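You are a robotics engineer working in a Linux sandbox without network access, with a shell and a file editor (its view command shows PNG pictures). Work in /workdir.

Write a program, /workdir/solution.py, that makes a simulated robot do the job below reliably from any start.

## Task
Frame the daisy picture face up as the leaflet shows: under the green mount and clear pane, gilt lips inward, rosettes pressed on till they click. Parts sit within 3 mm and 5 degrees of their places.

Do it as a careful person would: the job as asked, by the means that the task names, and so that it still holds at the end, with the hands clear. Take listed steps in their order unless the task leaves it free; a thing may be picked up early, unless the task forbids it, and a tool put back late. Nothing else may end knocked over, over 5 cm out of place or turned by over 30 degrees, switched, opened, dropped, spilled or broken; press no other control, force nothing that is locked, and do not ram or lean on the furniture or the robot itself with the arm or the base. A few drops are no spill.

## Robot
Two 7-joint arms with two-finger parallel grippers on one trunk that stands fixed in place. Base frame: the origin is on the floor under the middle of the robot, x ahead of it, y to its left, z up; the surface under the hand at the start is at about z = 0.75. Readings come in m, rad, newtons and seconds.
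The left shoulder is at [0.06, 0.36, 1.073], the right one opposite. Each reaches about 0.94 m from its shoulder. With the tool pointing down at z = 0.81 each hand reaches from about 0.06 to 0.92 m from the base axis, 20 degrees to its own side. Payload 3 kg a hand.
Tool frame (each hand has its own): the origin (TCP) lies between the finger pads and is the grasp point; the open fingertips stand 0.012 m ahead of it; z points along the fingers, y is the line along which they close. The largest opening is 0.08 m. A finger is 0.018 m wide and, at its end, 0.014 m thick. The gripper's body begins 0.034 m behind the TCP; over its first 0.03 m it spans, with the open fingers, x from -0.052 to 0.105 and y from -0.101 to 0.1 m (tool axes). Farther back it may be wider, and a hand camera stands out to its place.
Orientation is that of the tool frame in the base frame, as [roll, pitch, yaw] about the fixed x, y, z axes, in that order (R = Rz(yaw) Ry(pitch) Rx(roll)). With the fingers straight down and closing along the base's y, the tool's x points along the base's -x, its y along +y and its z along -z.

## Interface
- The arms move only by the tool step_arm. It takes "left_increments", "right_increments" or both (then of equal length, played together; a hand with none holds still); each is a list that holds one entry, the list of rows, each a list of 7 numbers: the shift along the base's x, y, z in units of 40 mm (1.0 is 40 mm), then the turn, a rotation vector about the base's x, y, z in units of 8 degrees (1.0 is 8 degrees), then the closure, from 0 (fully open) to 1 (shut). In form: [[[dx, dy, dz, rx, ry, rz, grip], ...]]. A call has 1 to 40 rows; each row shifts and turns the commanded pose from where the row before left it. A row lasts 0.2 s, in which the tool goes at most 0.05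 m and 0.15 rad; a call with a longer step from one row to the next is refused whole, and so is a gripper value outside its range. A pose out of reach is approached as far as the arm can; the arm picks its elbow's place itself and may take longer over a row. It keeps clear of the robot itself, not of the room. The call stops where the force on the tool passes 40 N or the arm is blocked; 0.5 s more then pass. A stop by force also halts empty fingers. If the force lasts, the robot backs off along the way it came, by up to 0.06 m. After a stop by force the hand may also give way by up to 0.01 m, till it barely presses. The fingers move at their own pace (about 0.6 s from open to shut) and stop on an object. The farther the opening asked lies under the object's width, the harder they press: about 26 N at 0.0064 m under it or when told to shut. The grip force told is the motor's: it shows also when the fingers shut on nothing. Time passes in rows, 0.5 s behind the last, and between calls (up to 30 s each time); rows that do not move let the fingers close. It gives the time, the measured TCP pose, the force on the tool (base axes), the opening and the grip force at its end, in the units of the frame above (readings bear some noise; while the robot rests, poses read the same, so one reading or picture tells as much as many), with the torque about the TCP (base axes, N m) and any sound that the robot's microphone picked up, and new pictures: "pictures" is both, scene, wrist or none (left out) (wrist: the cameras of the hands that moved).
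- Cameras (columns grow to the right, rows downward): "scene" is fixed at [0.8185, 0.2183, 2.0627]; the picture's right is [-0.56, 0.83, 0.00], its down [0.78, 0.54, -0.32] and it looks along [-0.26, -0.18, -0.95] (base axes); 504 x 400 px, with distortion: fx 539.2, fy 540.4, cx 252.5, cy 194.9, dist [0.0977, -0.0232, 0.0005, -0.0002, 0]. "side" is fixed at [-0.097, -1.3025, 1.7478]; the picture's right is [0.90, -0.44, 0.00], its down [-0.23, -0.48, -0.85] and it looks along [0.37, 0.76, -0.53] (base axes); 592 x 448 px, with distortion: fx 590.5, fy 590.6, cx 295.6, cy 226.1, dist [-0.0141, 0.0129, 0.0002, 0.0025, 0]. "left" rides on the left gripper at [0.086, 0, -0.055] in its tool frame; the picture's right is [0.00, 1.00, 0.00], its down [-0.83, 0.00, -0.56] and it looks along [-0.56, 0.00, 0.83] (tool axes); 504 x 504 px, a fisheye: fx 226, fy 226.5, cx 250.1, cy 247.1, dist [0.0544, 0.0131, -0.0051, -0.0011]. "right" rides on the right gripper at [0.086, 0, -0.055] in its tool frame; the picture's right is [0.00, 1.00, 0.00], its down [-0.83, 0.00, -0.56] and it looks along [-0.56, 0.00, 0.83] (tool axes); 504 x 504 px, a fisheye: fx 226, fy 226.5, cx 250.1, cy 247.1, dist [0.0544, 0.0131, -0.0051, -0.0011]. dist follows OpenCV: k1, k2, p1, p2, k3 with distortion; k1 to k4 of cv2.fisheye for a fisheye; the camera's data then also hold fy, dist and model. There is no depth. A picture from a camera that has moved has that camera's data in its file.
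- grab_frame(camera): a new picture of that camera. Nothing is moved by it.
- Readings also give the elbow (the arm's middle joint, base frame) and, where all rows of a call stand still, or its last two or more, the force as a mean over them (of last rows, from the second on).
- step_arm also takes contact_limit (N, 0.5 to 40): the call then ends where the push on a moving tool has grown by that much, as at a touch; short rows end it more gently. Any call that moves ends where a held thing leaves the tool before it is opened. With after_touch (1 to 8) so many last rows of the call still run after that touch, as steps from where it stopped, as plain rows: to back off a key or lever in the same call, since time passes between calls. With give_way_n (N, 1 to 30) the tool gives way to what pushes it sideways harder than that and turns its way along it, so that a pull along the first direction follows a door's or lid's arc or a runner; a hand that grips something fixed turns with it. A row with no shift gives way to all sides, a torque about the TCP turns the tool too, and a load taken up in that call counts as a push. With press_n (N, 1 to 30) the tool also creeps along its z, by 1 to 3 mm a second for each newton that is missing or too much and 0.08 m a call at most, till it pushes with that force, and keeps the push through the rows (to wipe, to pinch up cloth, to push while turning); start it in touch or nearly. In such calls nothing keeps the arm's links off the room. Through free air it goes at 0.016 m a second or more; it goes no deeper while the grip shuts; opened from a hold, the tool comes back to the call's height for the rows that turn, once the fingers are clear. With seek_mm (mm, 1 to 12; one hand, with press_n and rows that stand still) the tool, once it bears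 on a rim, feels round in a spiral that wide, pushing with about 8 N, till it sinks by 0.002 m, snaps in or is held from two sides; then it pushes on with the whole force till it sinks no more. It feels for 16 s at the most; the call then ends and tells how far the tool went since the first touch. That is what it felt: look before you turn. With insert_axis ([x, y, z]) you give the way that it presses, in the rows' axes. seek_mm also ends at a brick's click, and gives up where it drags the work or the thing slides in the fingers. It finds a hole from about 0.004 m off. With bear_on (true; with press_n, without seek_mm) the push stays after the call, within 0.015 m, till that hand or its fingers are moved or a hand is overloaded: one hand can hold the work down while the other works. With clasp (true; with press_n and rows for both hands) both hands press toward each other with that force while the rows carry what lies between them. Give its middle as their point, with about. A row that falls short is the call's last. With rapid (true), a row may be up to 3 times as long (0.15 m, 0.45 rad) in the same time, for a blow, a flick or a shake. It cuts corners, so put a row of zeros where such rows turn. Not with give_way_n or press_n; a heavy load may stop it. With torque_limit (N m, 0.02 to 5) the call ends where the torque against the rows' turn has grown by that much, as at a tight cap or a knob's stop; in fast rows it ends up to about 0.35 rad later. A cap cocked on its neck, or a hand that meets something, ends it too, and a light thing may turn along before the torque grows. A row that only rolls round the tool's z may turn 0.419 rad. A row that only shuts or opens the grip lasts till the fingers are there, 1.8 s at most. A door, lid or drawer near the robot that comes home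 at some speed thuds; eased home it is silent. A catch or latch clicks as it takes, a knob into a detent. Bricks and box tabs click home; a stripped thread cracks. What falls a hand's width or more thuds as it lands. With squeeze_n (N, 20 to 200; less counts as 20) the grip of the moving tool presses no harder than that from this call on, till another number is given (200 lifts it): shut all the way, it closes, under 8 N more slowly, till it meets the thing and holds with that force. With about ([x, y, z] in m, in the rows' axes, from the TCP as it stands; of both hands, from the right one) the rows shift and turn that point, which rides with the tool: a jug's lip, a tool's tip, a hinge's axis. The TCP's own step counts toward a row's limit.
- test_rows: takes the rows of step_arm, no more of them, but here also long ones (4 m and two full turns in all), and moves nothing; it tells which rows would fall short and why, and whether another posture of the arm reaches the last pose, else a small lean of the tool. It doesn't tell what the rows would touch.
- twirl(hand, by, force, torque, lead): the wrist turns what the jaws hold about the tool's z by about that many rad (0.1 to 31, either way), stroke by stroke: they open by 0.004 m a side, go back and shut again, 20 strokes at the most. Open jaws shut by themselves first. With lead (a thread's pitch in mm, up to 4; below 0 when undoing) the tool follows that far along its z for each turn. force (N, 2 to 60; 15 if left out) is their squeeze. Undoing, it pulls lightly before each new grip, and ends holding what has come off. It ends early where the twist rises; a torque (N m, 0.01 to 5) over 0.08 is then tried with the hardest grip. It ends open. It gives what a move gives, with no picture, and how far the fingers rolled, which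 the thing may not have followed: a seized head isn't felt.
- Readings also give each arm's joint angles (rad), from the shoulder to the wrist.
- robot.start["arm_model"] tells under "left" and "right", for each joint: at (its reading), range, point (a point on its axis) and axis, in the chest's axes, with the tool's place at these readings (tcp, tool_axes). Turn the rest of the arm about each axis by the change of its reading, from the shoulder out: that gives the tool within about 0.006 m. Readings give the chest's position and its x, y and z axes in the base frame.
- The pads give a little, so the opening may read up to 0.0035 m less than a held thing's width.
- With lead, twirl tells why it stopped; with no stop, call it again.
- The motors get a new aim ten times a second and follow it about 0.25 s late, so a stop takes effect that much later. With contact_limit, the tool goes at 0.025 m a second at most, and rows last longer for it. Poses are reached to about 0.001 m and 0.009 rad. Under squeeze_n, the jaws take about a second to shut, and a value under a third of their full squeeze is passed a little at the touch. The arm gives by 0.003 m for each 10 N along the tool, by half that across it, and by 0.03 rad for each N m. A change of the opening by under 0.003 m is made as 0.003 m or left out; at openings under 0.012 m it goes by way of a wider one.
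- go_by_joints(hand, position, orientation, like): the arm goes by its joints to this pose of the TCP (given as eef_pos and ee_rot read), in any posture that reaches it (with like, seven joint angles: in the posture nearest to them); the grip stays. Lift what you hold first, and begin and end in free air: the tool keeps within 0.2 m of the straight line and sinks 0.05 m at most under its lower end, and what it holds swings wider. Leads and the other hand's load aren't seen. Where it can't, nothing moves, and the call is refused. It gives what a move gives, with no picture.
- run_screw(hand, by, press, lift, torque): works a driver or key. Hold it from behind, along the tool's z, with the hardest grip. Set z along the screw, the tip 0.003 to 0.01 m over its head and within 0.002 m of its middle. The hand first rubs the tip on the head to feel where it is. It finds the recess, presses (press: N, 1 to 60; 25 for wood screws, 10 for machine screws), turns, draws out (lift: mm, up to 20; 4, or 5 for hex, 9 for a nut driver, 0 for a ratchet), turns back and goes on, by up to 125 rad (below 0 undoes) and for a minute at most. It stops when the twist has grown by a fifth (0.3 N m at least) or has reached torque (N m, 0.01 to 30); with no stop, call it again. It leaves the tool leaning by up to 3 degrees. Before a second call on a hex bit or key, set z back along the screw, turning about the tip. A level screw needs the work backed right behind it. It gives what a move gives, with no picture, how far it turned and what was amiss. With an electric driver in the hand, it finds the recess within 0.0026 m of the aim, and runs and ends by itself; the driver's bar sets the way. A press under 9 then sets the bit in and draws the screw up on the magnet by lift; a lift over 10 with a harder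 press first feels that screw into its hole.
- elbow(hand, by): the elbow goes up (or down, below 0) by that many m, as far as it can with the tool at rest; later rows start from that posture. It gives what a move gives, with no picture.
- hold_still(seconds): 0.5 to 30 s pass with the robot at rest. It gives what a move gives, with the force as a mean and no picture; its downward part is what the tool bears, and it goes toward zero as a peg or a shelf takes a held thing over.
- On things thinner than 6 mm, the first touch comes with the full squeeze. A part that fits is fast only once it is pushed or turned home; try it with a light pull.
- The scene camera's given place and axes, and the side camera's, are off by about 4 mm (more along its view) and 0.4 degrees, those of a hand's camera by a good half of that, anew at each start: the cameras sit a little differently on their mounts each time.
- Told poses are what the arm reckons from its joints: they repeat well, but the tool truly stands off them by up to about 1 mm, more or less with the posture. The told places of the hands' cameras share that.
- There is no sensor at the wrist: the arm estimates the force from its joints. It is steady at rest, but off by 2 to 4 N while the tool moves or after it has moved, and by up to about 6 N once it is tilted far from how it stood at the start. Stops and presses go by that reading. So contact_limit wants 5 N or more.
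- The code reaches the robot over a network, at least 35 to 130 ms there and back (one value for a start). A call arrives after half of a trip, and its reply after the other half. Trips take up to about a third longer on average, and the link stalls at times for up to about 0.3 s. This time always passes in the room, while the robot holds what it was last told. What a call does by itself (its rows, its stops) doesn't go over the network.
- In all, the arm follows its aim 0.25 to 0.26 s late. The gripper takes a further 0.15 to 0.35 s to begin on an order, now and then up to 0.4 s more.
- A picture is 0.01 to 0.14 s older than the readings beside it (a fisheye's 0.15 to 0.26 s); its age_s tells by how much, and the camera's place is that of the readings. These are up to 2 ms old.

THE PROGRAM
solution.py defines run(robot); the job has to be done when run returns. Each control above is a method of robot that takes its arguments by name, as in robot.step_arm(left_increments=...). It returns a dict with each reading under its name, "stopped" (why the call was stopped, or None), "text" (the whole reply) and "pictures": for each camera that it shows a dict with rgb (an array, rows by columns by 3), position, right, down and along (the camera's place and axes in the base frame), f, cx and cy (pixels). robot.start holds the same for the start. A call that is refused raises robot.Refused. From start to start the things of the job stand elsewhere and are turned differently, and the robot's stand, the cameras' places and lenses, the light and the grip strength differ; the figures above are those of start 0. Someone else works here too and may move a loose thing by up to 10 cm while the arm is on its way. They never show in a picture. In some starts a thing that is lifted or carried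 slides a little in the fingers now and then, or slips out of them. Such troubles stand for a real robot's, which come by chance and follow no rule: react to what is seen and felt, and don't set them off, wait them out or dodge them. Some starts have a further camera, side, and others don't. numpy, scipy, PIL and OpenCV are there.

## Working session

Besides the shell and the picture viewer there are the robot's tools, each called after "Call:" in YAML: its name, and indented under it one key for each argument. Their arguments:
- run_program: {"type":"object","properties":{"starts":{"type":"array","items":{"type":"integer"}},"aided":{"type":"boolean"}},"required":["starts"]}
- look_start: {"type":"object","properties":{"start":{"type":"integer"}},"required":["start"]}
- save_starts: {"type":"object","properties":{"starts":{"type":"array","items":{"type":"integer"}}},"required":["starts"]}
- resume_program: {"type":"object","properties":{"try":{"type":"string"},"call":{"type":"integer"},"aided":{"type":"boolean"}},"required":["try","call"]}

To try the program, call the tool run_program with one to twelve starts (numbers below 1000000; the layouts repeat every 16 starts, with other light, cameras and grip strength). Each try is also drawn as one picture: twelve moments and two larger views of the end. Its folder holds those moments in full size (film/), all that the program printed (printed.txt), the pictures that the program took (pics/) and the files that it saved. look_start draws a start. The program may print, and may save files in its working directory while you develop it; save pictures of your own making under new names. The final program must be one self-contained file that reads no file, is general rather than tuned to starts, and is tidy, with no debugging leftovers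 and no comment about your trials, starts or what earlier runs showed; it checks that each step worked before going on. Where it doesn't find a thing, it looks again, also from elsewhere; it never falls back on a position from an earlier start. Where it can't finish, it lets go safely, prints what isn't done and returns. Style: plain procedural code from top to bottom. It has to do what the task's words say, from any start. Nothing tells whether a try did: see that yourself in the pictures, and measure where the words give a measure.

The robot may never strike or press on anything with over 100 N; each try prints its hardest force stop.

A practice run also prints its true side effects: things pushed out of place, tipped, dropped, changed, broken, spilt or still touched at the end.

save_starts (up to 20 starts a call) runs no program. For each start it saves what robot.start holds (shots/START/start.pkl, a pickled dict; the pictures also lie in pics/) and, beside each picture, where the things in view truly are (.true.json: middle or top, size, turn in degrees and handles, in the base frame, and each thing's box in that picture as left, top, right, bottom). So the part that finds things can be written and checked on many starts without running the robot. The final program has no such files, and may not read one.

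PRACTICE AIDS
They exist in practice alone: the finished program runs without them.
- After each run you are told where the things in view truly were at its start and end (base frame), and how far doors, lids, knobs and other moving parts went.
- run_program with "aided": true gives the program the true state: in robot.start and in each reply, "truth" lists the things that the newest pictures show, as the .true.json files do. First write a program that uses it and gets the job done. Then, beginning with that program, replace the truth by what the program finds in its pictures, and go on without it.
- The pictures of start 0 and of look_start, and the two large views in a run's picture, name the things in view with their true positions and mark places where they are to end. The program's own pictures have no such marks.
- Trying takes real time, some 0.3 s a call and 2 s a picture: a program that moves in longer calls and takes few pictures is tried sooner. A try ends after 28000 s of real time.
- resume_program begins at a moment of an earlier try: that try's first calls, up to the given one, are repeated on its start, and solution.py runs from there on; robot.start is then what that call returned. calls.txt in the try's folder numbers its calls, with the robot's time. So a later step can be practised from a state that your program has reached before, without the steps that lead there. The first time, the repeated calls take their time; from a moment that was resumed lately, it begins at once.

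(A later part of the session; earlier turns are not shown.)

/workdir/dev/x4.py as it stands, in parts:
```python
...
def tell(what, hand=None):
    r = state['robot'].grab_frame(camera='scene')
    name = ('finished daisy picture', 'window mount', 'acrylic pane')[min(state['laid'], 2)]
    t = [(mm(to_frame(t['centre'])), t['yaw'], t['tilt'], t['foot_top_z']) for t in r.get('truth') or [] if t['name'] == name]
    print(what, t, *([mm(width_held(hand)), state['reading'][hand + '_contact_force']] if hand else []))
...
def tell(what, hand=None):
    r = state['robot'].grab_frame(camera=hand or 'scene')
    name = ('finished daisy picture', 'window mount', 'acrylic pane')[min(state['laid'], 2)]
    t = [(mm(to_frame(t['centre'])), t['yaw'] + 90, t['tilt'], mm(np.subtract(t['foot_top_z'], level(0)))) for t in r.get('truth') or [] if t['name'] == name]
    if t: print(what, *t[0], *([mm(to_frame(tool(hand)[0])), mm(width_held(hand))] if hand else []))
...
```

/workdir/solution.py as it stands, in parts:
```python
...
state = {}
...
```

View /tmp/a.png

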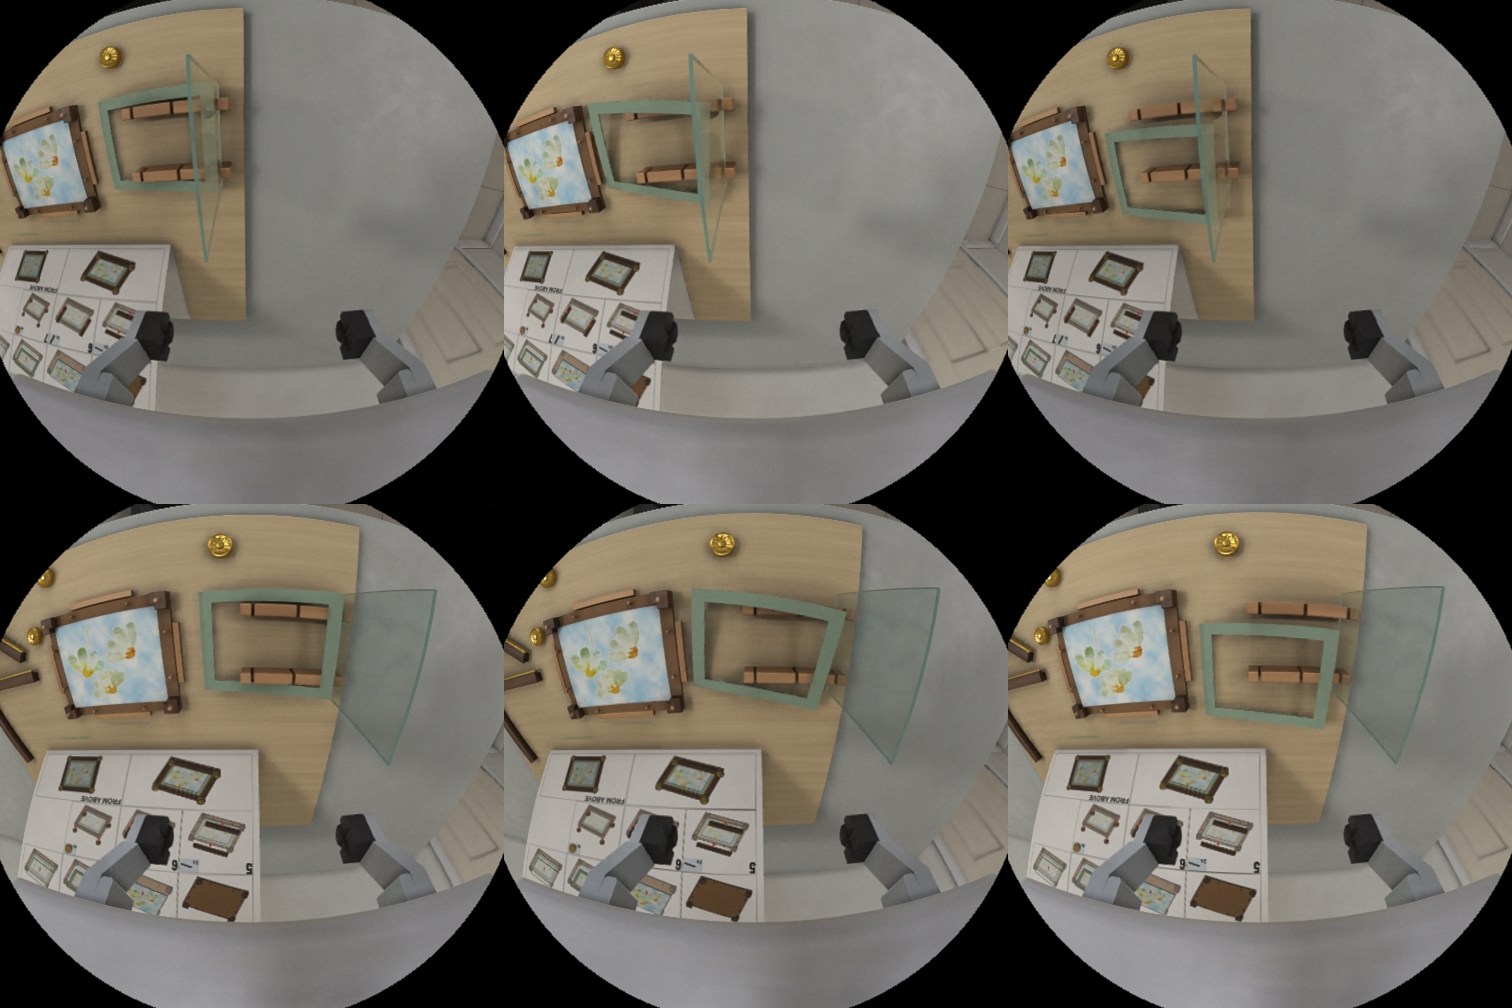

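```bash
cd /workdir && cat mk.sh; for f in x4 x7 x2 at; do echo "--- $f"; cat dev/$f.py; done; ls dev; cat src/f_job.py
```

```text
# mk.sh [extra.py]: development build with logging; mk.sh final: the plain build
python3 - "$1" <<'P'
import glob,sys
parts=[open(f).read().strip('\n') for f in sorted(glob.glob('src/[a-f]*.py'))]
text='\n\n\n'.join(parts)+'\n'
if sys.argv[1]=='final': text=''.join(l for l in text.splitlines(True) if '# DEV' not in l)
else: text+=''.join(open(f).read() for f in ['dev/trace.py']+sys.argv[1].split())
open('solution.py','w').write(text)
P
python3 -m pyflakes solution.py 2>/dev/null; python3 -c "import ast;ast.parse(open('solution.py').read())"
--- x4
# resume harness: loads the state saved with the last pictures of a try
import glob, json
def load_moment(robot, run, last):
    fs = [f for f in sorted(glob.glob('/workdir/runs/%s/*.pkl' % run)) if int(f.split('/')[-1][:3]) <= last][-3:]
    views = []
    for f in fs:
        d = pickle.load(open(f, 'rb')); state.update(d['state'], reading=d['reading'], robot=robot); state.setdefault('upset', False)
        state['frames'] = {h: (p[0], turned(heading(p[1][:, 0]))) for h, p in state['frames'].items()}; state['frame'] = state['frame'][0], turned(frame_yaw())
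        views.append(balance(make_view(d['hand'], d['pic'])))
    state['reading'] = robot.hold_still(seconds=0.5)
    return views
def tell(what, hand=None):
    r = state['robot'].grab_frame(camera='scene')
    name = ('finished daisy picture', 'window mount', 'acrylic pane')[min(state['laid'], 2)]
    t = [(mm(to_frame(t['centre'])), t['yaw'], t['tilt'], t['foot_top_z']) for t in r.get('truth') or [] if t['name'] == name]
    print(what, t, *([mm(width_held(hand)), state['reading'][hand + '_contact_force']] if hand else []))
def watch(hand, point, yaw):
    state['parked'][hand] = False
    move(hand, (point, (yaw, 0, 0), WIDE))
def tell(what, hand=None):
    r = state['robot'].grab_frame(camera=hand or 'scene')
    name = ('finished daisy picture', 'window mount', 'acrylic pane')[min(state['laid'], 2)]
    t = [(mm(to_frame(t['centre'])), t['yaw'] + 90, t['tilt'], mm(np.subtract(t['foot_top_z'], level(0)))) for t in r.get('truth') or [] if t['name'] == name]
    if t: print(what, *t[0], *([mm(to_frame(tool(hand)[0])), mm(width_held(hand))] if hand else []))
def moment_of(robot):
    def off(line):
        d = pickle.load(open(glob.glob('/workdir/runs/%s/%03d_*.pkl' % (line[0], int(line[1])))[0], 'rb'))['reading']
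        return abs(d['clock'] - robot.start['clock']) + 100 * np.abs(np.subtract(d['left_eef_pos'], robot.start['left_eef_pos'])).sum()
    return min((l.split() for l in open('/workdir/dev/moment')), key=off)
--- x7
# goes on from a saved moment till so many things are placed
def run(robot):
    def off(line):
        d = pickle.load(open(glob.glob('/workdir/runs/%s/%03d_*.pkl' % (line[0], int(line[1])))[0], 'rb'))['reading']
        return abs(d['clock'] - robot.start['clock']) + 100 * np.abs(np.subtract(d['left_eef_pos'], robot.start['left_eef_pos'])).sum()
    name, last, *more = min((l.split() for l in open('/workdir/dev/moment')), key=off)
    load_moment(robot, name, int(last)); state['failed'] = []
    goal = len(still_to_do()) - int(more[0] if more else 1)
    full = globals()['still_to_do']
    globals()['still_to_do'] = lambda: full() if len(full()) > goal else []
    globals()['MOST_SETBACKS'] = 2
    work(); withdraw()

--- x2
# drop test: lets a chosen sheet slide out at a chosen moment of its carry, then takes pictures
import os
def pick_case():
    fs = sorted(f for f in os.listdir('/workdir/dev/cases'))
    for f in fs:
        try: os.rename('/workdir/dev/cases/' + f, '/workdir/dev/taken/' + f); return [float(x) for x in f.split('_')[1:]]
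        except OSError: pass
_rows = rows_through
_play2 = play
CASE = {}
def play(hand, rows, **options):
    who = caller()
    if 'c' not in CASE: CASE['c'] = pick_case(); CASE['n'] = 0; note('CASE', CASE['c'])
    if CASE['c'] and state['laid'] == CASE['c'][0] and who in ('take_from_rack', 'bring_to_pocket', 'stand_in_pocket') and state['opening']['left'] == 0 and len(rows) > 3 and width_held('left') > 0.001:
        k = int(CASE['c'][1]) - CASE['n']; CASE['n'] += len(rows)
        if k < len(rows):
            CASE['c'] = None
            if k > 0: _play2(hand, rows[:k])
            state['robot'].step_arm(left_increments=[[[0.0]*6+[0.9]]]); state['opening']['left'] = 0.008
            state['reading'] = state['robot'].hold_still(seconds=1.5)
            note('DROPPED at', mm(to_frame(tool('left')[0])), np.round(attitude_of('left')))
            raise Setback('the part slipped out of the fingers')
    return _play2(hand, rows, **options)
_put = put_in_sheet
def put_in_sheet():
    _put()
    if CASE['c'] is None: note('RECOVERED'); print('RECOVERED'); withdraw(); raise SystemExit
_run = run
def run(robot):
    try: _run(robot)
    except SystemExit: pass
MOST_SETBACKS = 3
--- at
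# at.py run:picture[:things] ...: prepares resumes at those pictures
import sys,glob,pickle
for a in sys.argv[1:]:
    run,n=a.split(':')[:2]
    f=glob.glob('runs/%s/%03d_*.pkl'%(run,int(n)))[0]; t=pickle.load(open(f,'rb'))['reading']['clock']
    calls=[l.split() for l in open('runs/%s/calls.txt'%run) if 'grab_frame' in l]
    c=min((c for c in calls if float(c[1])>=t-0.06),key=lambda c:float(c[1])); print(run,'call',c[0],f)
open('dev/moment','w').write('\n'.join(a.replace(':',' ') for a in sys.argv[1:]))
aid.py
at.py
cases
col.py
drops.sh
e1.py
e2.py
e3.py
e4.py
e5.py
e6.py
e7.py
e8.py
fallen.pkl
geo.py
layouts.pkl
lib0.py
lib1.py
lint.py
moment
mont.py
show.sh
t1.py
t10.py
t11.py
t12.py
t13.py
t14.py
t15.py
t16.py
t17.py
t18.py
t19.py
t2.py
t20.py
t21.py
t22.py
t23.py
t24.py
t3.py
t30.py
t31.py
t32.py
t33.py
t34.py
t35.py
t36.py
t37.py
t38.py
t39.py
t4.py
t40.py
t41.py
t5.py
t6.py
t7.py
t8.py
t9.py
t9b.py
taken
tplan.py
trace.py
vt.py
x1.py
x10.py
x11.py
x12.py
x2.py
x3.py
x4.py
x5.py
x6.py
x7.py
x8.py
x9.py


# ---------------------------------------------------------------- the rails and the rosettes

def check_held(hand, part):
    _, width, thickness = SIZE[part['kind']]
    if not (thickness if is_tilted(part) else width) - 0.004 < width_held(hand) < width + 0.004:
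        set_opening(hand, approach_opening(part['kind']))
        raise Setback(f"the fingers did not shut on the {part['kind']}")


def pick_up(plan):
    """Takes the part and lifts it; gives the height to carry it at."""
    hand, part, grasp = plan['hand'], plan['part'], plan['grasp']
    position, attitude = grasp['position'], (grasp['yaw'], 0, 0)
    set_opening(hand, approach_opening(part['kind']))
    above = np.array([*position[:2], part['p'][2] + half_height(part) + TIP + 0.006])
    travel(hand, above + 0.015 * UP, grasp['yaw'])
    move(hand, (above, attitude), step=0.005, contact_limit=8)
    settle(hand, above, attitude)
    move(hand, (position, attitude), step=0.003, contact_limit=8)
    if tool(hand)[0][2] > position[2] + max(0.002, grasp['depth'] - 0.009):
        raise Setback(f"the fingers met something beside the {part['kind']}")
    set_opening(hand, 0)
    check_held(hand, part)
    plan['grasp'] = grasp = dict(grasp, position=np.array([*position[:2], tool(hand)[0][2]]))
    height = carry_height(part, grasp)
    shift(hand, (height - position[2]) * UP, step=0.01)
    return height


def carry(hand, position, yaw, height):
    """Takes what the hand holds to over a place."""
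    move(hand, *route(tool(hand)[0], attitude_of(hand)[0], np.array([*position[:2], height]), yaw, height), step=0.025)


def let_go(hand, kind):
    set_opening(hand, approach_opening(kind))
    shift(hand, 0.035 * UP, step=0.012)


def set_down(hand, kind, position, yaw, height):
    carry(hand, position, yaw, height)
    move(hand, (position + 0.01 * UP, (yaw, 0, 0)), step=0.008)
    move(hand, (position - 0.006 * UP, (yaw, 0, 0)), step=0.0015, contact_limit=5)
    let_go(hand, kind)


def put_down(plan, height):
    """Lays the held part on a free spot of the board."""
    part = plan['part']
    goal, yaw = carried_to(part, plan['grasp'], plan['point'], plan['turn'])
    set_down(plan['hand'], part['kind'], goal + (half_height(part) - SIZE[part['kind']][2] / 2) * UP, yaw, height)
    part.update(p=plan['point'], R=turned(plan['turn'] + heading(part['R'][:, 0])), seen_by=set())


def lay_down(plan):
    put_down(plan, pick_up(plan))


def turn_over(plan):
    """Holds a part out sideways, takes it over from the far side with the other hand, and lays it down face up."""
    part, giver, taker = plan['part'], plan['hand'], plan['then']['hand']
    pick_up(plan)
    holds = {giver: plan['grasp'], taker: plan['then']['grasp']}
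    offsets = {hand: tool_axes((grasp['yaw'], 0, 0)).T @ (part['p'] - grasp['position']) for hand, grasp in holds.items()}
    crossed = 45 if part['kind'] == 'rosette' else 0
    facing = {hand: (0, crossed * SIDE[hand], -90 * SIDE[hand]) for hand in HANDS}
    meeting, opening = np.array([state['frame'][0][0] - 0.04, 0, level(0.17)]), approach_opening(part['kind']) + 0.008
    carry(giver, meeting, 0, meeting[2])
    move(giver, (meeting, facing[giver]), turn=5)
    settle(giver, meeting, facing[giver])
    position = meeting + tool_axes(facing[giver]) @ offsets[giver] - tool_axes(facing[taker]) @ offsets[taker]
    apart = {hand: np.array([0, 0.1 * SIDE[hand], 0]) for hand in HANDS}
    state['parked'][taker] = False
    move(taker, (position + 2 * apart[taker], facing[taker], opening), (position + 0.3 * apart[taker], facing[taker]))
    move(taker, (position, facing[taker]), step=0.004, contact_limit=9)
    set_opening(taker, 0)
    note('  handover', mm(tool(taker)[0] - position), mm(width_held(taker)), state['reading'][taker + '_contact_force'])  # DEV
    taken = abs(width_held(taker) - SIZE[part['kind']][1]) < 0.004
    holder, idle = (taker, giver) if taken else (giver, taker)
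    set_opening(idle, opening)
    shift(idle, 0.3 * apart[idle], step=0.005)
    shift(idle, apart[idle])
    call_on(holder)
    move(holder, (meeting, (0, 0, 0)), turn=5)
    put_down(dict(plan['then'], hand=holder, grasp=holds[holder]), level(0.08))


def drag(plan):
    part, grasp = plan['part'], plan['grasp']
    slide(plan['hand'], grasp['position'] - TIP * UP, plan['path'], grasp['yaw'], plan['opening'], plan['step'])
    part.update(p=plan['point'], seen_by=set())
    state['failed'].append((plan['hand'], grasp))


def lower_rail(plan, held):
    """Lowers one end between the corner blocks, draws it up to its block, levels the rail and sets it on its pins."""
    hand, seat, length = plan['hand'], plan['seat'], SIZE[plan['part']['kind']][0]
    centre, axes = from_frame(seat[:3]), turned(frame_yaw() + seat[3])
    end = 1 if held[1][:, 0] @ held[0] <= 0 else -1
    heel = np.array([end * length / 2, 0, -0.007])

    def pose(gap, height, raised=0.0):
        tilted = axes @ turned(0, end * np.degrees(raised / length))
        return hand_for(held, centre + axes @ (heel + [end * (0.0005 - gap), 0, height]) - tilted @ heel, tilted)

    move(hand, pose(0.0045, PEG + 0.004, 0.013), step=0.005, turn=3)
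    settle(hand, *pose(0.0045, PEG + 0.004, 0.013))
    if not comes_down(hand, pose(0.0045, BLOCK - 0.003, 0.013), 0.002):
        return False
    move(hand, pose(-0.0015, BLOCK - 0.003, 0.013), pose(-0.0015, BLOCK - 0.003), pose(0.0005, BLOCK - 0.004), step=0.0015, turn=1)
    lowest = max(0.0, len(SHEETS) * SHEET[2] + 0.0005 - (pose(0.0005, 0)[0][2] - TIP - level(0)))
    return comes_down(hand, pose(0.0005, lowest), 0.001)


def press_rosette(plan, held):
    """Sets the rosette on its peg and presses it till it clicks."""
    hand = plan['hand']
    attitude = (attitude_of(hand)[0], 0, 0)
    position = from_frame(plan['seat'][:3]) - tool_axes(attitude) @ held[0]
    state['clicked'] = False
    move(hand, (position + 0.012 * UP, attitude), step=0.005)
    settle(hand, position + 0.012 * UP, attitude)
    move(hand, (position - 0.002 * UP, attitude), step=0.001, contact_limit=6)
    if not state['clicked']:
        play(hand, [[0.0] * 6 + [1.0]] * 5, press_n=28, seek_mm=4)
    return state['clicked']


def is_home(plan, yaw):
    """Feels whether a part is down on its seat, and if so counts it as done."""
    part, seat = plan['part'], plan['seat']
    if abs(feel_height(plan['hand'], from_frame(seat[:3]) + SIZE[part['kind']][2] / 2 * UP, yaw)) > 0.002:
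        return False
    state['free'][part['kind']].remove(seat)
    state['loose'] = [other for other in state['loose'] if other is not part]
    return True


def put_on(plan):
    """Brings a part to its seat and feels that it is down; one that will not go on is put back."""
    hand, part, kind = plan['hand'], plan['part'], plan['part']['kind']
    height = pick_up(plan)
    position, yaw = carried_to(part, plan['grasp'], plan['point'], plan['turn'])
    for _ in range(3):
        carry(hand, position, yaw, height)
        if (press_rosette if kind == 'rosette' else lower_rail)(plan, look_at_held(plan)):
            break
    else:
        set_down(hand, kind, plan['grasp']['position'], plan['grasp']['yaw'], height)
        raise Setback(f'the {kind} does not go on')
    let_go(hand, kind)
    if not is_home(plan, yaw):
        raise Setback(f'the {kind} is not down on its seat')


def press_home(plan):
    """Presses on a rosette that has come to sit on its peg."""
    hand, position, yaw = plan['hand'], plan['grasp']['position'], plan['grasp']['yaw']
    set_opening(hand, 0)
    travel(hand, position + 0.025 * UP, yaw)
    move(hand, (position - 0.003 * UP, (yaw, 0, 0)), step=0.0015, contact_limit=6)
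    play(hand, [[0.0] * 6 + [1.0]] * 10, press_n=28)
    shift(hand, 0.03 * UP, step=0.012)
    if not is_home(plan, yaw):
        plan['part'].update(pressed=True, seen_by=set())


def fit_next(kind):
    """Takes one step toward seating the parts of one kind."""
    plan = choose(kind)
    state['failed'].append((plan['hand'], plan['grasp']))
    if plan['hand'] in plan['part']['seen_by']:
        plan['action'](plan)
        untwist()
    else:
        look_at_part(plan['hand'], plan['part'], plan['grasp'])
    state['failed'].pop()


# ---------------------------------------------------------------- the job

def withdraw():
    """Sets down whatever is still held, lets go and takes the hands away."""
    for hand in HANDS:
        if state['parked'][hand]:
            continue
        try:
            if state['opening'][hand] == 0 and width_held(hand) > 0.001:
                shift(hand, (level(TABLE) + TIP - tool(hand)[0][2]) * UP, step=0.004, contact_limit=5)
                set_opening(hand, width_held(hand) + 0.008)
            park(hand)
        except (Setback, state['robot'].Refused) as setback:
            print('While withdrawing:', setback)


def still_to_do():
    sheets = [name for name, _ in SHEETS[state['laid']:]]
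    return sheets + [kind for kind, seats in state['free'].items() for _ in seats]


def next_step():
    if 'right' not in state['frames']:
        find_frame('right')
    elif 'left' not in state['frames']:
        find_frame('left')
    elif state['upset']:
        check_frame()
        state.update(upset=False, surveyed=False)
    elif state['laid'] < len(SHEETS):
        put_in_sheet()
        untwist()
    elif not state['surveyed']:
        survey()
        untwist()
    else:
        fit_next(still_to_do()[0])


def work():
    """Goes on step by step, looking afresh after each setback, till the job is done or too much has gone wrong."""
    setbacks = 0
    for _ in range(MOST_STEPS):
        if not still_to_do() or setbacks > MOST_SETBACKS:
            return
        try:
            next_step()
        except (Setback, state['robot'].Refused) as setback:
            print('Setback:', setback)
            setbacks += 1
            state['upset'] = True
            withdraw()


def run(robot):
    state.update(robot=robot, reading=robot.start, opening=dict.fromkeys(HANDS, WIDE), parked=dict.fromkeys(HANDS, False),
                 clicked=False, mount={}, board_colour={}, frame=None, frames={}, laid=0, surveyed=False, upset=False,
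                 loose=[], failed=[], free={kind: list(seats) for kind, seats in SEATS.items()})
    work()
    withdraw()
    print('Not put in place: ' + ', '.join(still_to_do()) if still_to_do() else 'The picture is framed.')
```

```bash
cd /workdir && cat > dev/x13.py <<'E'
# plays the swing of a scoop waypoint by waypoint and tells where the sheet is
_move13 = move
def move(hand, *way, **options):
    import inspect
    if inspect.stack()[1].function == 'take_fallen' and options.get('step') == 0.002:
        for w in way:
            _move13(hand, w, **options); tell('  swing', hand)
            state['robot'].grab_frame(camera='side') if 'side' in state['robot'].start['pictures'] else None
        return False
    return _move13(hand, *way, **options)
E
python3 dev/at.py 061_start147:13 && sh mk.sh "dev/x4.py dev/x7.py dev/x13.py" && sed -i "s/globals()\['MOST_SETBACKS'\] = 2/globals()['MOST_SETBACKS'] = 0/" solution.py; cat dev/trace.py
```

```text
061_start147 call 88 runs/061_start147/013_check_frame.pkl


# ---- development only
import pickle, sys, copy
LOG = []
def note(*a):
    LOG.append('%6.1f ' % state['reading']['clock'] + ' '.join(str(x) for x in a)); open('log.txt', 'w').write('\n'.join(LOG)+'\n')
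def mm(x): return np.round(np.asarray(x)*1000, 1).tolist()
def caller(skip=('look_from', 'wrapper', 'snap', 'shift', 'move', 'comes_down')):
    f = sys._getframe(2)
    while f.f_code.co_name in skip or f.f_code.co_name.startswith(('<', 'after_')): f = f.f_back
    return f.f_code.co_name
def desc(p): return '%s %s yaw %.0f lean %.0f sh %.2f' % (p['kind'], mm(to_frame(p['p'])), heading(p['R'][:, 0]), lean(p), p.get('share', 0))
def wrap(name, before=None, after=None):
    inner = globals()[name]
    def wrapper(*a, **k):
        if before: before(*a, **k)
        try: r = inner(*a, **k)
        except Exception as e:
            if not getattr(e, 'noted', 0): e.noted = 1; note('RAISE', name, repr(e)[:200])
            raise
        if after: after(r, *a, **k)
        return r
    globals()[name] = wrapper
_play = play
def play(hand, rows, **options):
    try: return _play(hand, rows, **options)
    finally:
        r = state['reading']
        extra = [l[:110] for l in r['text'].split('\n') if not any(l.startswith(k) for k in ('clock', 'stops so', 'left_', 'right_', 'chest', 'left joints', 'right joints')) and 'as much as was asked' not in l]
        if extra: note('   TEXT', caller(), extra)
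NPIC = [0]
def snap(hand):
    state['reading'] = state['robot'].hold_still(seconds=0.5)
    r = state['robot'].grab_frame(camera=hand)
    keep = {k: copy.deepcopy(v) for k, v in state.items() if k not in ('robot', 'reading', 'debug')}
    pickle.dump(dict(pic=r['pictures'][hand], hand=hand, reading={k: v for k, v in state['reading'].items() if k not in ('pictures', 'truth')}, truth=r.get('truth'), state=keep), open('%03d_%s.pkl' % (NPIC[0], caller()), 'wb')); NPIC[0] += 1
    return make_view(hand, r['pictures'][hand])
def after_move(r, hand, *way, **k):
    if 'contact_limit' in k and caller() != 'feel_height': note('   touch' if r else '   free', caller(), mm(tool(hand)[0]-way[-1][0]), state['reading'][hand+'_contact_force'])
wrap('move', after=after_move)
wrap('feel_height', after=lambda r, *a: note('  felt', mm(r)))
wrap('find_frame', after=lambda r, h: note('frame', h, mm(state['frame'][0]), '%.2f' % frame_yaw(), mm(state['mount'][h][:3])))
wrap('follow_frame', before=lambda *a: globals().update(F0=state['frame']), after=lambda r, *a: note('  follow', mm(state['frame'][0]-F0[0]), '%.2f' % frame_yaw(), len(state['debug'][1])))
wrap('find_racked_sheet', after=lambda r, s: note('racked', r is not None and (mm(to_frame(r[0])), round(lean({'R': r[1]}), 1))))
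wrap('survey', after=lambda r: note('survey', *['\n         '+desc(p) for p in state['loose']]))
wrap('look_at_part', after=lambda r, h, p, g: note('close', h, desc(p)))
wrap('look_at_held', after=lambda r, pl: note('  held', mm(r[0]), 'vs plan', mm(r[0]-tool_axes((pl['grasp']['yaw'], 0, 0)).T@(pl['part']['p']-pl['grasp']['position'])), np.round(Rotation.from_matrix(DOWN@r[1]).as_euler('ZYX', degrees=True), 1)))
for _n in ('put_on', 'lay_down', 'drag', 'turn_over', 'press_home'):
    wrap(_n, before=lambda pl, _n=_n: note('PLAN', _n, pl['hand'], pl['part']['kind'], pl.get('seat'), mm(pl['grasp']['position']-pl['part']['p']), round(pl['grasp']['yaw']), round(wrapped(pl['turn']))))
wrap('next_step')
wrap('run', after=lambda r, robot: note('END', still_to_do()))
def arm_follows(hand, way):
    t = state['robot'].test_rows(**{hand + '_increments': [rows_through(hand, way, 1.0, 60)]})['text']
    if 'fall short' in t: note('   refused', hand, mm(way[-1][0]), np.round(way[-1][1]), len(way), t[t.find('(') :][:90].replace('\n', ' '))
    return 'fall short' not in t
```

Call:
resume_program:
  try: "061_start147"
  call: 88
  aided: true

```text
start 147: the program ran to its end; ended at 248 s after 48 calls; force stops 0; side effects: none; picture: runs/062_start147/film.png
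truly, at the start (base frame, m): frame back middle [0.525, 0.07, 0.775], turned -90.0 degrees; finished daisy picture middle [0.515, 0.268, 0.851], turned 90.0 degrees; window mount middle [0.515, 0.324, 0.851], turned -90.0 degrees; acrylic pane middle [0.515, 0.368, 0.851], turned 90.0 degrees; long frame rail middle [0.628, -0.239, 0.769], turned 20.0 degrees; long frame rail middle [0.525, -0.165, 0.769], turned -90.0 degrees; short frame rail middle [0.457, -0.152, 0.769], turned -124.0 degrees; short frame rail middle [0.361, -0.208, 0.769], turned 107.0 degrees; corner rosette middle [0.396, 0.233, 0.768], turned 26.0 degrees; corner rosette middle [0.384, -0.022, 0.768], turned -180.0 degrees; corner rosette middle [0.464, -0.067, 0.768], turned 86.0 degrees; corner rosette middle [0.347, -0.114, 0.763], turned -151.0 degrees; leaflet middle [0.772, 0.07, 0.895], turned -90.0 degrees; framing drawing board middle [0.615, 0.07, 0.773], turned -90.0 degrees
truly, at the end (base frame, m): frame back middle [0.526, 0.069, 0.775], turned -90.0 degrees; finished daisy picture middle [0.526, 0.068, 0.769], turned -90.0 degrees; window mount middle [0.523, 0.276, 0.791], turned -97.0 degrees; acrylic pane middle [0.515, 0.373, 0.851], turned -90.0 degrees; long frame rail middle [0.628, -0.239, 0.769], turned 20.0 degrees; long frame rail middle [0.525, -0.165, 0.769], turned -90.0 degrees; short frame rail middle [0.457, -0.152, 0.769], turned -124.0 degrees; short frame rail middle [0.361, -0.208, 0.769], turned 107.0 degrees; corner rosette middle [0.396, 0.233, 0.768], turned 26.0 degrees; corner rosette middle [0.384, -0.022, 0.768], turned -180.0 degrees; corner rosette middle [0.464, -0.067, 0.768], turned 86.0 degrees; corner rosette middle [0.347, -0.114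, 0.763], turned -151.0 degrees; daisy card set middle [0.64, -0.607, 0.759], turned -93.0 degrees; teal gift box left front ear middle [0.659, -0.71, 0.751], turned to 0.0 degrees (shut 90.0, open 0.0)
truly, parts that move: teal gift box left front ear turns from 90 (shut) to 0 (open) degrees: 0 at the start, 0 to 0 on the way, 0 at the end
  swing [-9.1, 217.8, 13.3] 0.0 13 [-6.7, 32.3] [-41.3, 236.9, 41.9] 80.2
  swing [-7.0, 207.8, 20.3] -7.0 14 [-6.7, 46.3] [-38.6, 233.0, 61.4] 80.2
  swing [-2.0, 206.8, 22.3] -7.0 15 [-6.7, 50.3] [-34.9, 228.7, 80.8] 80.2
  swing [-2.0, 206.8, 22.3] -7.0 15 [-6.7, 50.3] [-33.6, 225.5, 93.3] 66.1
  swing [-2.0, 206.8, 22.3] -7.0 15 [-6.7, 50.3] [-28.7, 223.6, 103.2] 47.9
  swing [-2.0, 206.8, 22.3] -7.0 15 [-6.7, 50.3] [-21.3, 220.6, 112.3] 30.4
  swing [-2.0, 206.8, 22.3] -7.0 15 [-6.7, 50.3] [-13.6, 220.5, 117.0] 11.8
swung [-2.0, 206.8, 22.3] -7.0 15 [-6.7, 50.3] [-13.6, 220.5, 117.0] 11.8
Setback: the fingers did not shut on the sheet
```

```bash
cd /workdir && for f in $(grep -l "fallen 0" runs/*/log.txt); do r=$(echo $f | cut -d/ -f2); n=${r%%_*}; [ $((10#$n)) -ge 24 ] || continue; echo "== $r $(grep -m1 CASE $f | cut -c8-) laid=$(sed -n '1,/fallen 0/p' $f | grep -c 'twist.*$' | awk '{print $1/2}')"; grep -E "fallen 0|  plan |swung|RECOVERED|no way to take the fallen" $f | cut -c8-110 | head -7; done | head -260
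```

```text
== 029_start0  laid=0
  plan left [[3.0, -60.2, 0.0], [-1.9, -62.2, 0.0], [0.6, -67.2, 0.0]] -90 0
  fallen 0.98 0 [0.3, -0.1, 2.2] [-0.1 -0.5  0.3]
== 030_start1  laid=0
  fallen 0.94 0 [-0.4, 17.9, 9.3] [ 0.2 -0.4  5.4]
  plan left [[2.9, -12.9, 0.0], [-2.1, -15.0, 0.0], [0.4, -19.9, 0.0]] -90 0
  fallen 0.95 0 [-0.5, 14.9, 7.8] [ 0.1 -0.5  5.8]
  plan left 0 [0, 0.0, 1.0, 64.0, 0.007] [  0.  -0. -20.]
  swung 1.6
== 031_start2  laid=0
  plan left [[-9.7, -24.7, 0.0]] 356 0
  plan left [[-1.3, -3.1, 0.0]] 175 0
  fallen 0.98 0 [-0.7, -0.1, 2.5] [-5.6 -0.2  0.3]
== 032_start13  laid=0
  fallen 0.91 0 [4.7, 186.4, 39.3] [-8.2 -0.2 31.9]
  plan right 90 [90, 0.025, 1.0, 32.0, 0.007] [ 82. -32. -58.]
  swung 1.0
== 034_start14  laid=0
  fallen 0.82 0 [13.1, 14.2, 11.6] [ 0.3 -1.2  7. ]
  fallen 0.71 0 [-0.9, 13.7, 10.4] [-0.3 -1.1  7. ]
  plan left 0 [0, 0.0, 1.0, 64.0, 0.012] [ -0.  -1. -19.]
  swung 0.0
  fallen 0.87 0 [13.4, -0.8, 4.6] [0.  0.2 0.3]
RAISE next_step Setback('there is no way to take the fallen sheet')
  fallen 0.85 0 [13.7, -0.9, 4.7] [0.  0.3 0.1]
== 035_start15  laid=0
  fallen 0.90 0 [21.0, 53.5, 10.7] [-7.  -3.3  3.3]
  plan left [[1.8, 14.9, 0.0]] -97 0.04
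  fallen 0.93 0 [22.6, 64.4, 11.2] [-7.2 -3.2  3.6]
  plan left 0 [0, 0.038, 1.0, 64.0, 0.012] [ -7.  -3. -22.]
  swung 0.0
  fallen 0.91 0 [20.2, 55.3, 10.6] [-8.7 -3.3  3.5]
  plan right [[2.3, 14.8, 0.0]] 82 0.04
== 036_start109  laid=0
  fallen 0.77 0 [0.8, 2.9, 10.9] [-0.2  1.2  4.1]
  fallen 0.73 0 [0.4, 3.6, 10.0] [-0.6 -1.2  5.4]
  plan left [[-0.3, -5.6, 0.0]] -90 0
  fallen 0.78 0 [1.6, 1.4, 9.5] [-1.3 -1.5  5.1]
  fallen 0.76 0 [1.8, 1.8, 9.8] [-1.7 -1.3  5.1]
  plan left 0 [0, 0.0, 1.0, 64.0, 0.007] [ -2.  -1. -21.]
  swung 1.9
== 037_start118  laid=0
  fallen 0.87 0 [-35.3, 202.8, 20.4] [  3.9 -11.4   9.3]
  plan left [[-15.0, -1.0, 0.0]] -84 0.04
  fallen 0.87 0 [-37.8, 197.2, 19.5] [-2.3 -9.1 10.3]
  plan right 90 [90, 0.025, 1.0, 64.0, 0.007] [ 89. -10. -35.]
  swung 0.0
  fallen 0.91 0 [-33.4, 194.8, 19.3] [-5.3 -8.2 11.1]
  plan right 90 [90, 0.05, 1.0, 64.0, 0.007] [ 86. -11. -34.]
== 040_start15  laid=0
  fallen 0.90 0 [21.1, 53.5, 11.0] [-7.  -3.3  3.3]
  plan left [[6.1, 49.6, 0.0]] -97 0.04
  fallen 0.90 0 [28.0, 96.3, 11.7] [-7.7 -4.8 -7.5]
  plan right 180 [180, -0.019, 1.0, 48.0, 0.012, np.False_, True] [172.   5. -35.]
  swung 1.3
== 041_start118  laid=0
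  fallen 0.87 0 [-35.5, 202.7, 20.3] [  3.9 -11.4   9.4]
  plan left [[-15.0, -1.0, 0.0]] -84 0.04
  fallen 0.87 0 [-40.6, 200.0, 18.9] [-0.5 -9.  10. ]
  plan right 90 [90, 0.05, 1.0, 60.0, 0.007, np.False_, False] [ 91. -10. -39.]
  swung 0.0
  fallen 0.88 0 [-38.6, 195.8, 19.1] [-5.  -8.3 10.7]
  plan right [[-9.6, 11.5, 0.0]] 87 0.04
== 042_start14  laid=0
  fallen 0.83 0 [13.4, 14.1, 11.4] [ 0.3 -1.4  7.2]
  fallen 0.71 0 [-0.7, 13.8, 10.3] [-0.2 -1.2  7.1]
  plan left 0 [0, 0.019, 1.0, 54.0, 0.007, False, True] [ -0.  -1. -29.]
  swung 0.0
  fallen 0.84 0 [13.5, -0.6, 5.2] [ 0.2 -0.4 -0.2]
  fallen 0.82 0 [13.7, -1.2, 4.3] [0.2 0.2 0.3]
RAISE next_step Setback('there is no way to take the fallen sheet')
== 061_start147  laid=1
  fallen 0.89 0 [-11.7, 218.0, 13.6] [ 0.1  0.3 12.9]
  plan right 90 [90, 0.025, 1.0, 54.0, 0.012, np.False_, False] [ 90. -13. -36.]
  swung 0.0
  fallen 0.86 0 [-2.6, 205.7, 22.6] [-6.3 11.7  9.9]
  plan right 90 [90, -0.05, 1.0, 42.0, 0.018, np.False_, False] [ 82. -10. -36.]
  swung 0.0
  fallen 0.86 0 [13.0, 204.5, 21.1] [-1.7 11.   9.4]
== 062_start147  laid=0
  fallen 0.89 0 [-11.5, 218.1, 13.5] [-0.   0.3 12.8]
  plan right 90 [90, 0.025, 1.0, 54.0, 0.012, np.False_, False] [ 90. -13. -36.]
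  swung 0.0
```

```bash
cd /workdir && ls runs | cut -d_ -f1 | uniq -c | awk '{printf "%s:%s ", $2,$1}'; echo; for n in 016 021 043 057 061; do for d in runs/${n}_*; do s=$(grep -h "left the tool" $d/log.txt | sed -E 's/ *([0-9.]+) +TEXT (\w+) .*row ([0-9]+).*/\1:\2:\3/' | tr '\n' ' '); sl=$(grep -h "sheet in hand" $d/log.txt | sed -E 's/.*hand ([0-9.]+) \[([^]]*)\].*/\2/' | awk -F, '{if ($1*$1+$2*$2>9) printf "slid(%s,%s) ", $1,$2}'); [ -n "$s$sl" ] && echo "$(basename $d) $s $sl $(grep END $d/log.txt | cut -c8-40)"; done; done
```

```text
002:1 003:1 004:1 005:1 006:1 007:1 008:6 009:3 010:2 011:3 012:3 013:6 014:1 015:11 016:8 017:1 018:8 019:6 020:8 021:12 022:1 023:1 024:1 025:1 026:1 027:1 028:1 029:1 030:1 031:1 032:1 033:1 034:1 035:1 036:1 037:1 038:1 039:1 040:1 041:1 042:1 043:12 044:8 045:1 046:1 047:1 048:1 049:1 050:1 051:1 052:1 053:1 054:8 055:1 056:1 057:12 058:1 059:1 060:1 061:12 062:1 
021_start109 84.9:take_from_rack:5 184.6:bring_to_pocket:4 458.9:take_fallen:3  slid(0.9, 3.6)  END ['rosette']
021_start114 377.9:pick_up:4   END []
021_start116 387.4:carry:6   END []
021_start118 149.4:bring_to_pocket:4 514.4:take_fallen:5  slid(3.9, -18.1)  END []
043_start124 233.7:take_from_rack:6   END []
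043_start126 639.4:carry:7   END []
057_start136 422.2:pick_up:4   END []
057_start140  slid(0.2, -7.3)  END ['short rail', 'rosette', 'ro
061_start145  slid(0.1, -21.4)  END []
061_start146 223.8:take_from_rack:6   END []
061_start147 157.4:bring_to_pocket:4   END ['mount', 'pane', 'long rail'
061_start150 716.0:carry:16   END []
061_start151 374.6:carry:8  slid(-1.0, -4.0)  END []
061_start152  slid(-0.5, -18.1)  END []
061_start156 728.9:carry:8   END []
```

```bash
cd /workdir && for f in $(grep -l "fallen" runs/*/log.txt); do r=$(echo $f | cut -d/ -f2); n=${r%%_*}; [ $((10#$n)) -lt 30 ] || continue; echo "== $r $(grep -m1 CASE $f | cut -c8-) $(grep -m1 DROPPED $f | cut -c8-)"; grep -E " fallen [0-9]|  plan |scoop|swung|RECOVERED" $f | cut -c8-110 | head -5; done | head -150
```

```text
== 018_start15 CASE [2.0, 18.0] DROPPED at [-3.7, 164.2, 195.9] [  0.   0. -22.]
  fallen 0.90 1.00 [-8.1, 183.3, 26.5] [-0.6  0.1 16.3]
  fallen 0.93 1.00 [-7.9, 179.2, 25.3] [-2.2  0.5 15.9]
  fallen 0.92 1.00 [-8.4, 179.3, 25.5] [-2.6  0.4 15.9]
== 018_start16 CASE [2.0, 8.0] DROPPED at [-10.1, 300.3, 194.3] [  0.  -0. -11.]
  fallen 0.88 0.78 [6.6, 385.9, 6.2] [ -5.   -0.1 -16.9]
  fallen 0.91 0.77 [7.4, 388.5, 5.8] [ -4.7   0.  -16.6]
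  fallen 0.88 0.77 [14.5, 392.9, 5.9] [ -9.2  -0.  -16.3]
  fallen 0.89 0.82 [20.3, 400.6, -10.5] [-3.5 -0.2 -4.5]
  fallen 0.84 0.81 [20.6, 401.0, -11.0] [-3.6 -0.3 -4.6]
== 018_start19 CASE [1.0, 15.0] DROPPED at [-7.9, 169.4, 194.1] [ -0.  -0. -22.]
  fallen 0.94 1.00 [5.1, 192.5, 21.6] [ 1.4  9.3 10.5]
  fallen 0.98 1.00 [8.6, 195.8, 20.5] [ 4.9  9.3 10.7]
  fallen 0.98 1.00 [11.4, 197.3, 20.4] [ 7.3  8.9 10.8]
  fallen 0.96 1.00 [11.5, 201.8, 21.1] [12.6  8.7 11.4]
  fallen 0.94 1.00 [12.9, 202.6, 21.0] [13.6  8.4 11.5]
== 018_start20 CASE [1.0, 9.0] DROPPED at [-10.5, 249.0, 195.9] [ -0.   0. -15.]
  fallen 0.93 0.79 [-11.8, 259.5, 97.9] [-0.2  0.1 55.9]
  fallen 0.91 0.78 [-11.8, 259.7, 98.0] [-0.2  0.1 55.8]
  fallen 0.92 0.78 [-11.7, 259.5, 97.9] [-0.2  0.1 55.7]
  fallen 0.91 0.78 [-11.8, 259.5, 98.1] [-0.2  0.1 55.7]
  fallen 0.93 0.78 [-11.8, 259.7, 97.8] [-0.1  0.2 55.9]
== 018_start23 CASE [0.0, 6.0] DROPPED at [-9.6, 200.7, 194.7] [ 0. -0. -3.]
  fallen 0.90 0.51 [-10.0, 228.4, 104.2] [ 0.  -0.  64.8]
RECOVERED
== 018_start27 CASE [0.0, 16.0] DROPPED at [-3.7, 105.0, 194.5] [  1.   0. -22.]
  fallen 0.96 0.98 [12.0, 118.8, 22.3] [-6.3 -4.3 10.6]
  fallen 0.97 0.99 [27.3, 117.4, 20.9] [-6.2 -6.4  7.8]
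  fallen 0.96 0.98 [34.0, 117.4, 21.3] [-4.2 -6.6  7.6]
  fallen 0.97 0.98 [40.0, 115.2, 21.6] [-5.7 -7.   8.2]
  fallen 0.96 0.98 [18.6, 118.8, 19.8] [-8.7 -5.6  7.8]
== 018_start28 CASE [0.0, 12.0] DROPPED at [-9.4, 180.1, 195.0] [ -0.   0. -22.]
  fallen 0.89 0.78 [-9.4, 181.2, 37.9] [ 0.   0.3 30.9]
  fallen 0.88 0.81 [-8.3, 181.1, 38.6] [-0.1  0.2 30.9]
  fallen 0.89 0.80 [-7.1, 181.4, 38.3] [-0.1  0.1 30.9]
  fallen 0.89 0.80 [-6.0, 181.3, 38.0] [-0.1  0.3 31. ]
  fallen 0.91 0.82 [-5.7, 181.5, 38.7] [-0.1  0.3 30.9]
== 019_start15 CASE [0.0, 12.0] DROPPED at [-9.1, 181.4, 195.1] [ -0.  -0. -22.]
  fallen 0.94 0.86 [5.2, 184.7, 38.5] [-5.5 -0.4 31.2]
  fallen 0.98 0.98 [-9.5, 142.2, 23.9] [-20.6  11.    7.9]
RECOVERED
== 019_start16 CASE [2.0, 8.0] DROPPED at [-9.0, 300.2, 195.3] [  0.  -0. -11.]
  fallen 0.93 0.79 [8.3, 391.4, 6.2] [ -6.3  -0.1 -16.2]
RECOVERED
== 019_start19 CASE [1.0, 9.0] DROPPED at [-10.8, 249.3, 195.6] [ -0.   0. -14.]
  fallen 0.92 0.77 [-10.6, 260.1, 97.4] [-0.4 -0.2 56.4]
  fallen 0.92 0.77 [-10.6, 260.1, 97.6] [-0.4 -0.2 56.5]
  fallen 0.92 0.77 [-10.6, 260.3, 97.4] [-0.4 -0.2 56.4]
== 019_start20 CASE [2.0, 18.0] DROPPED at [-5.4, 165.8, 195.4] [ -0.   0. -22.]
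  fallen 0.78 0.92 [-32.7, 185.4, 28.7] [ 1.3  0.6 17.5]
  fallen 0.97 0.39 [-0.7, -0.7, 6.0] [-0.1 -0.3  0. ]
  fallen 0.97 0.39 [-0.7, -0.7, 6.0] [-0.1 -0.2  0. ]
  fallen 0.97 0.39 [-0.7, -0.8, 5.9] [-0.1 -0.2  0.1]
  fallen 0.97 0.38 [-0.6, -1.3, 5.1] [-0.1 -0.2  0.4]
== 019_start27 CASE [1.0, 15.0] DROPPED at [-6.4, 175.8, 195.2] [  0.   0. -22.]
  fallen 0.96 0.99 [-29.9, 193.6, 20.4] [  4.5 -10.2   9.8]
  fallen 0.96 0.90 [-98.3, 174.5, 14.4] [  3.8 -16.6   0.1]
  fallen 0.96 0.82 [-17.2, 47.3, 13.3] [68.1 -5.5  2.3]
== 019_start28 CASE [0.0, 16.0] DROPPED at [-4.9, 104.5, 194.2] [ -0.  -0. -22.]
  fallen 0.97 0.98 [15.1, 113.6, 18.2] [-12.7  -4.8   8.1]
  fallen 0.97 0.97 [16.4, 90.5, 16.0] [-18.9  -7.1   2. ]
  fallen 0.99 0.99 [2.8, 49.0, 13.9] [-18.6  -6.9   2.5]
  fallen 1.00 1.00 [23.4, 41.6, 13.5] [-17.9  -0.2   8.1]
RECOVERED
== 020_start0 CASE [0.0, 20.0] DROPPED at [0.2, 28.9, 195.0] [  0.   0. -22.]
  fallen 1.00 1.00 [-0.5, 65.1, 12.9] [ 0.4 -0.4  7.8]
  fallen 1.00 1.00 [16.2, 71.5, 13.5] [ 4.6 -7.6  2.7]
  fallen 1.00 1.00 [63.7, 31.9, 15.6] [ 4.9 -6.8  4.6]
  fallen 1.00 1.00 [60.0, 6.4, 13.6] [-5.4 -3.6  5.3]
== 020_start1 CASE [2.0, 38.0] DROPPED at [3.9, 55.5, 120.2] [ -4.   0. -48.]
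  fallen 0.67 0.54 [0.0, 15.4, 17.4] [ 1.  -1.5 -7.9]
  fallen 0.69 0.57 [-0.8, 26.3, 29.5] [ 1.3 -4.2 -5. ]
  fallen 0.91 0.58 [0.1, 15.0, 9.5] [ 0.1 -0.   3.6]
== 020_start12 CASE [1.0, 9.0] DROPPED at [-11.4, 248.2, 194.3] [  0.   0. -15.]
  fallen 0.96 0.78 [-10.3, 259.1, 98.3] [-0.1  0.1 55.6]
  swung 2.1
RECOVERED
== 020_start13 CASE [0.0, 12.0] DROPPED at [-8.9, 180.7, 196.1] [ -0.  -0. -22.]
  fallen 0.92 0.86 [4.8, 186.2, 39.3] [-8.2 -0.2 31.9]
  fallen 0.91 0.71 [-7.3, 190.7, 39.7] [-11.   -0.1  32.2]
  fallen 0.88 0.71 [-10.1, 194.5, 40.4] [-15.5  -0.1  32.8]
  fallen 0.88 0.72 [-10.2, 193.8, 40.2] [-15.4  -0.1  32.7]
  fallen 0.88 0.72 [-10.3, 193.6, 40.6] [-15.4  -0.1  32.9]
== 020_start14 CASE [2.0, 30.0] DROPPED at [-0.9, 41.8, 170.1] [  0.  -0. -33.]
  fallen 0.73 0.61 [1.0, 13.4, 20.1] [-0.3 -0.2  2.2]
  fallen 0.78 0.64 [27.2, 16.9, 16.1] [ 5.9 -1.7  5.1]
== 020_start15 CASE [1.0, 24.0] DROPPED at [-0.1, 32.2, 187.8] [  0.  -0. -24.]
  fallen 0.95 0.85 [20.6, 54.0, 11.7] [-7.2 -3.6  3. ]
  fallen 1.00 0.94 [41.0, 67.4, 3.3] [-9.   0.4 -1. ]
  fallen 1.00 0.94 [41.1, 67.3, 2.9] [-9.   0.4 -1. ]
  fallen 1.00 0.95 [41.1, 67.1, 2.8] [-8.9  0.4 -0.9]
== 020_start2 CASE [0.0, 26.0] DROPPED at [-2.4, 42.6, 168.0] [  0.  -0. -35.]
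  fallen 1.00 0.98 [7.5, 24.9, 12.4] [-4.  -7.3  2.1]
  fallen 1.00 1.00 [47.2, 21.3, 13.8] [-3.7 -4.1  5.5]
  fallen 0.99 1.00 [22.1, 4.6, 12.2] [ 0.4 -2.6  5.1]
  fallen 1.00 0.99 [22.0, 4.4, 12.3] [ 0.4 -2.6  5.1]
  fallen 0.99 1.00 [22.0, 4.6, 12.6] [ 0.4 -2.6  5.1]
== 020_start3 CASE [1.0, 32.0] 
  fallen 0.94 0.90 [-5.8, 170.1, 100.0] [  0.6  -0.3 -68.5]
  swung 2.1
RECOVERED
== 021_start109  
  fallen 0.87 0.60 [0.2, 3.2, 12.9] [-0.3  0.3  3.6]
  fallen 0.91 0.61 [-10.2, 7.4, 11.8] [-5.6  5.3 -0.6]
  fallen 0.90 0.61 [-15.7, 9.3, 11.8] [-9.5  5.5 -0.8]
  fallen 0.96 0.54 [0.4, -0.4, 5.1] [ 0.8 -0.3 -0.1]
  fallen 0.95 0.54 [0.4, -0.4, 4.8] [ 0.8 -0.3 -0.2]
== 021_start118  
  fallen 0.98 0.99 [-35.1, 202.7, 20.9] [  4.  -11.2   9.1]
  fallen 0.97 0.99 [-35.1, 203.0, 20.6] [  4.  -10.9   9.2]
  fallen 0.91 0.99 [-45.5, 199.2, 13.3] [-0.   0.1 12.9]
  swung 2.0
  fallen 0.75 0.58 [-3.3, -0.6, 11.0] [-2.9  3.6  0.2]
== 023_start0  
  fallen 1.00 1.00 [-0.5, 65.3, 13.1] [ 0.4 -0.4  7.8]
  scoop right 90 [90, 0.05, 1.0, 56.0, 0.012] [ 90.  -8. -34.]
  swung 1.1
== 029_start0  
  fallen 1.00 0 [-0.5, 65.2, 12.9] [ 0.4 -0.4  7.8]
  plan left [[3.0, -60.2, 0.0], [-1.9, -62.2, 0.0], [0.6, -67.2, 0.0]] -90 0
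  fallen 0.98 0 [0.3, -0.1, 2.2] [-0.1 -0.5  0.3]
```

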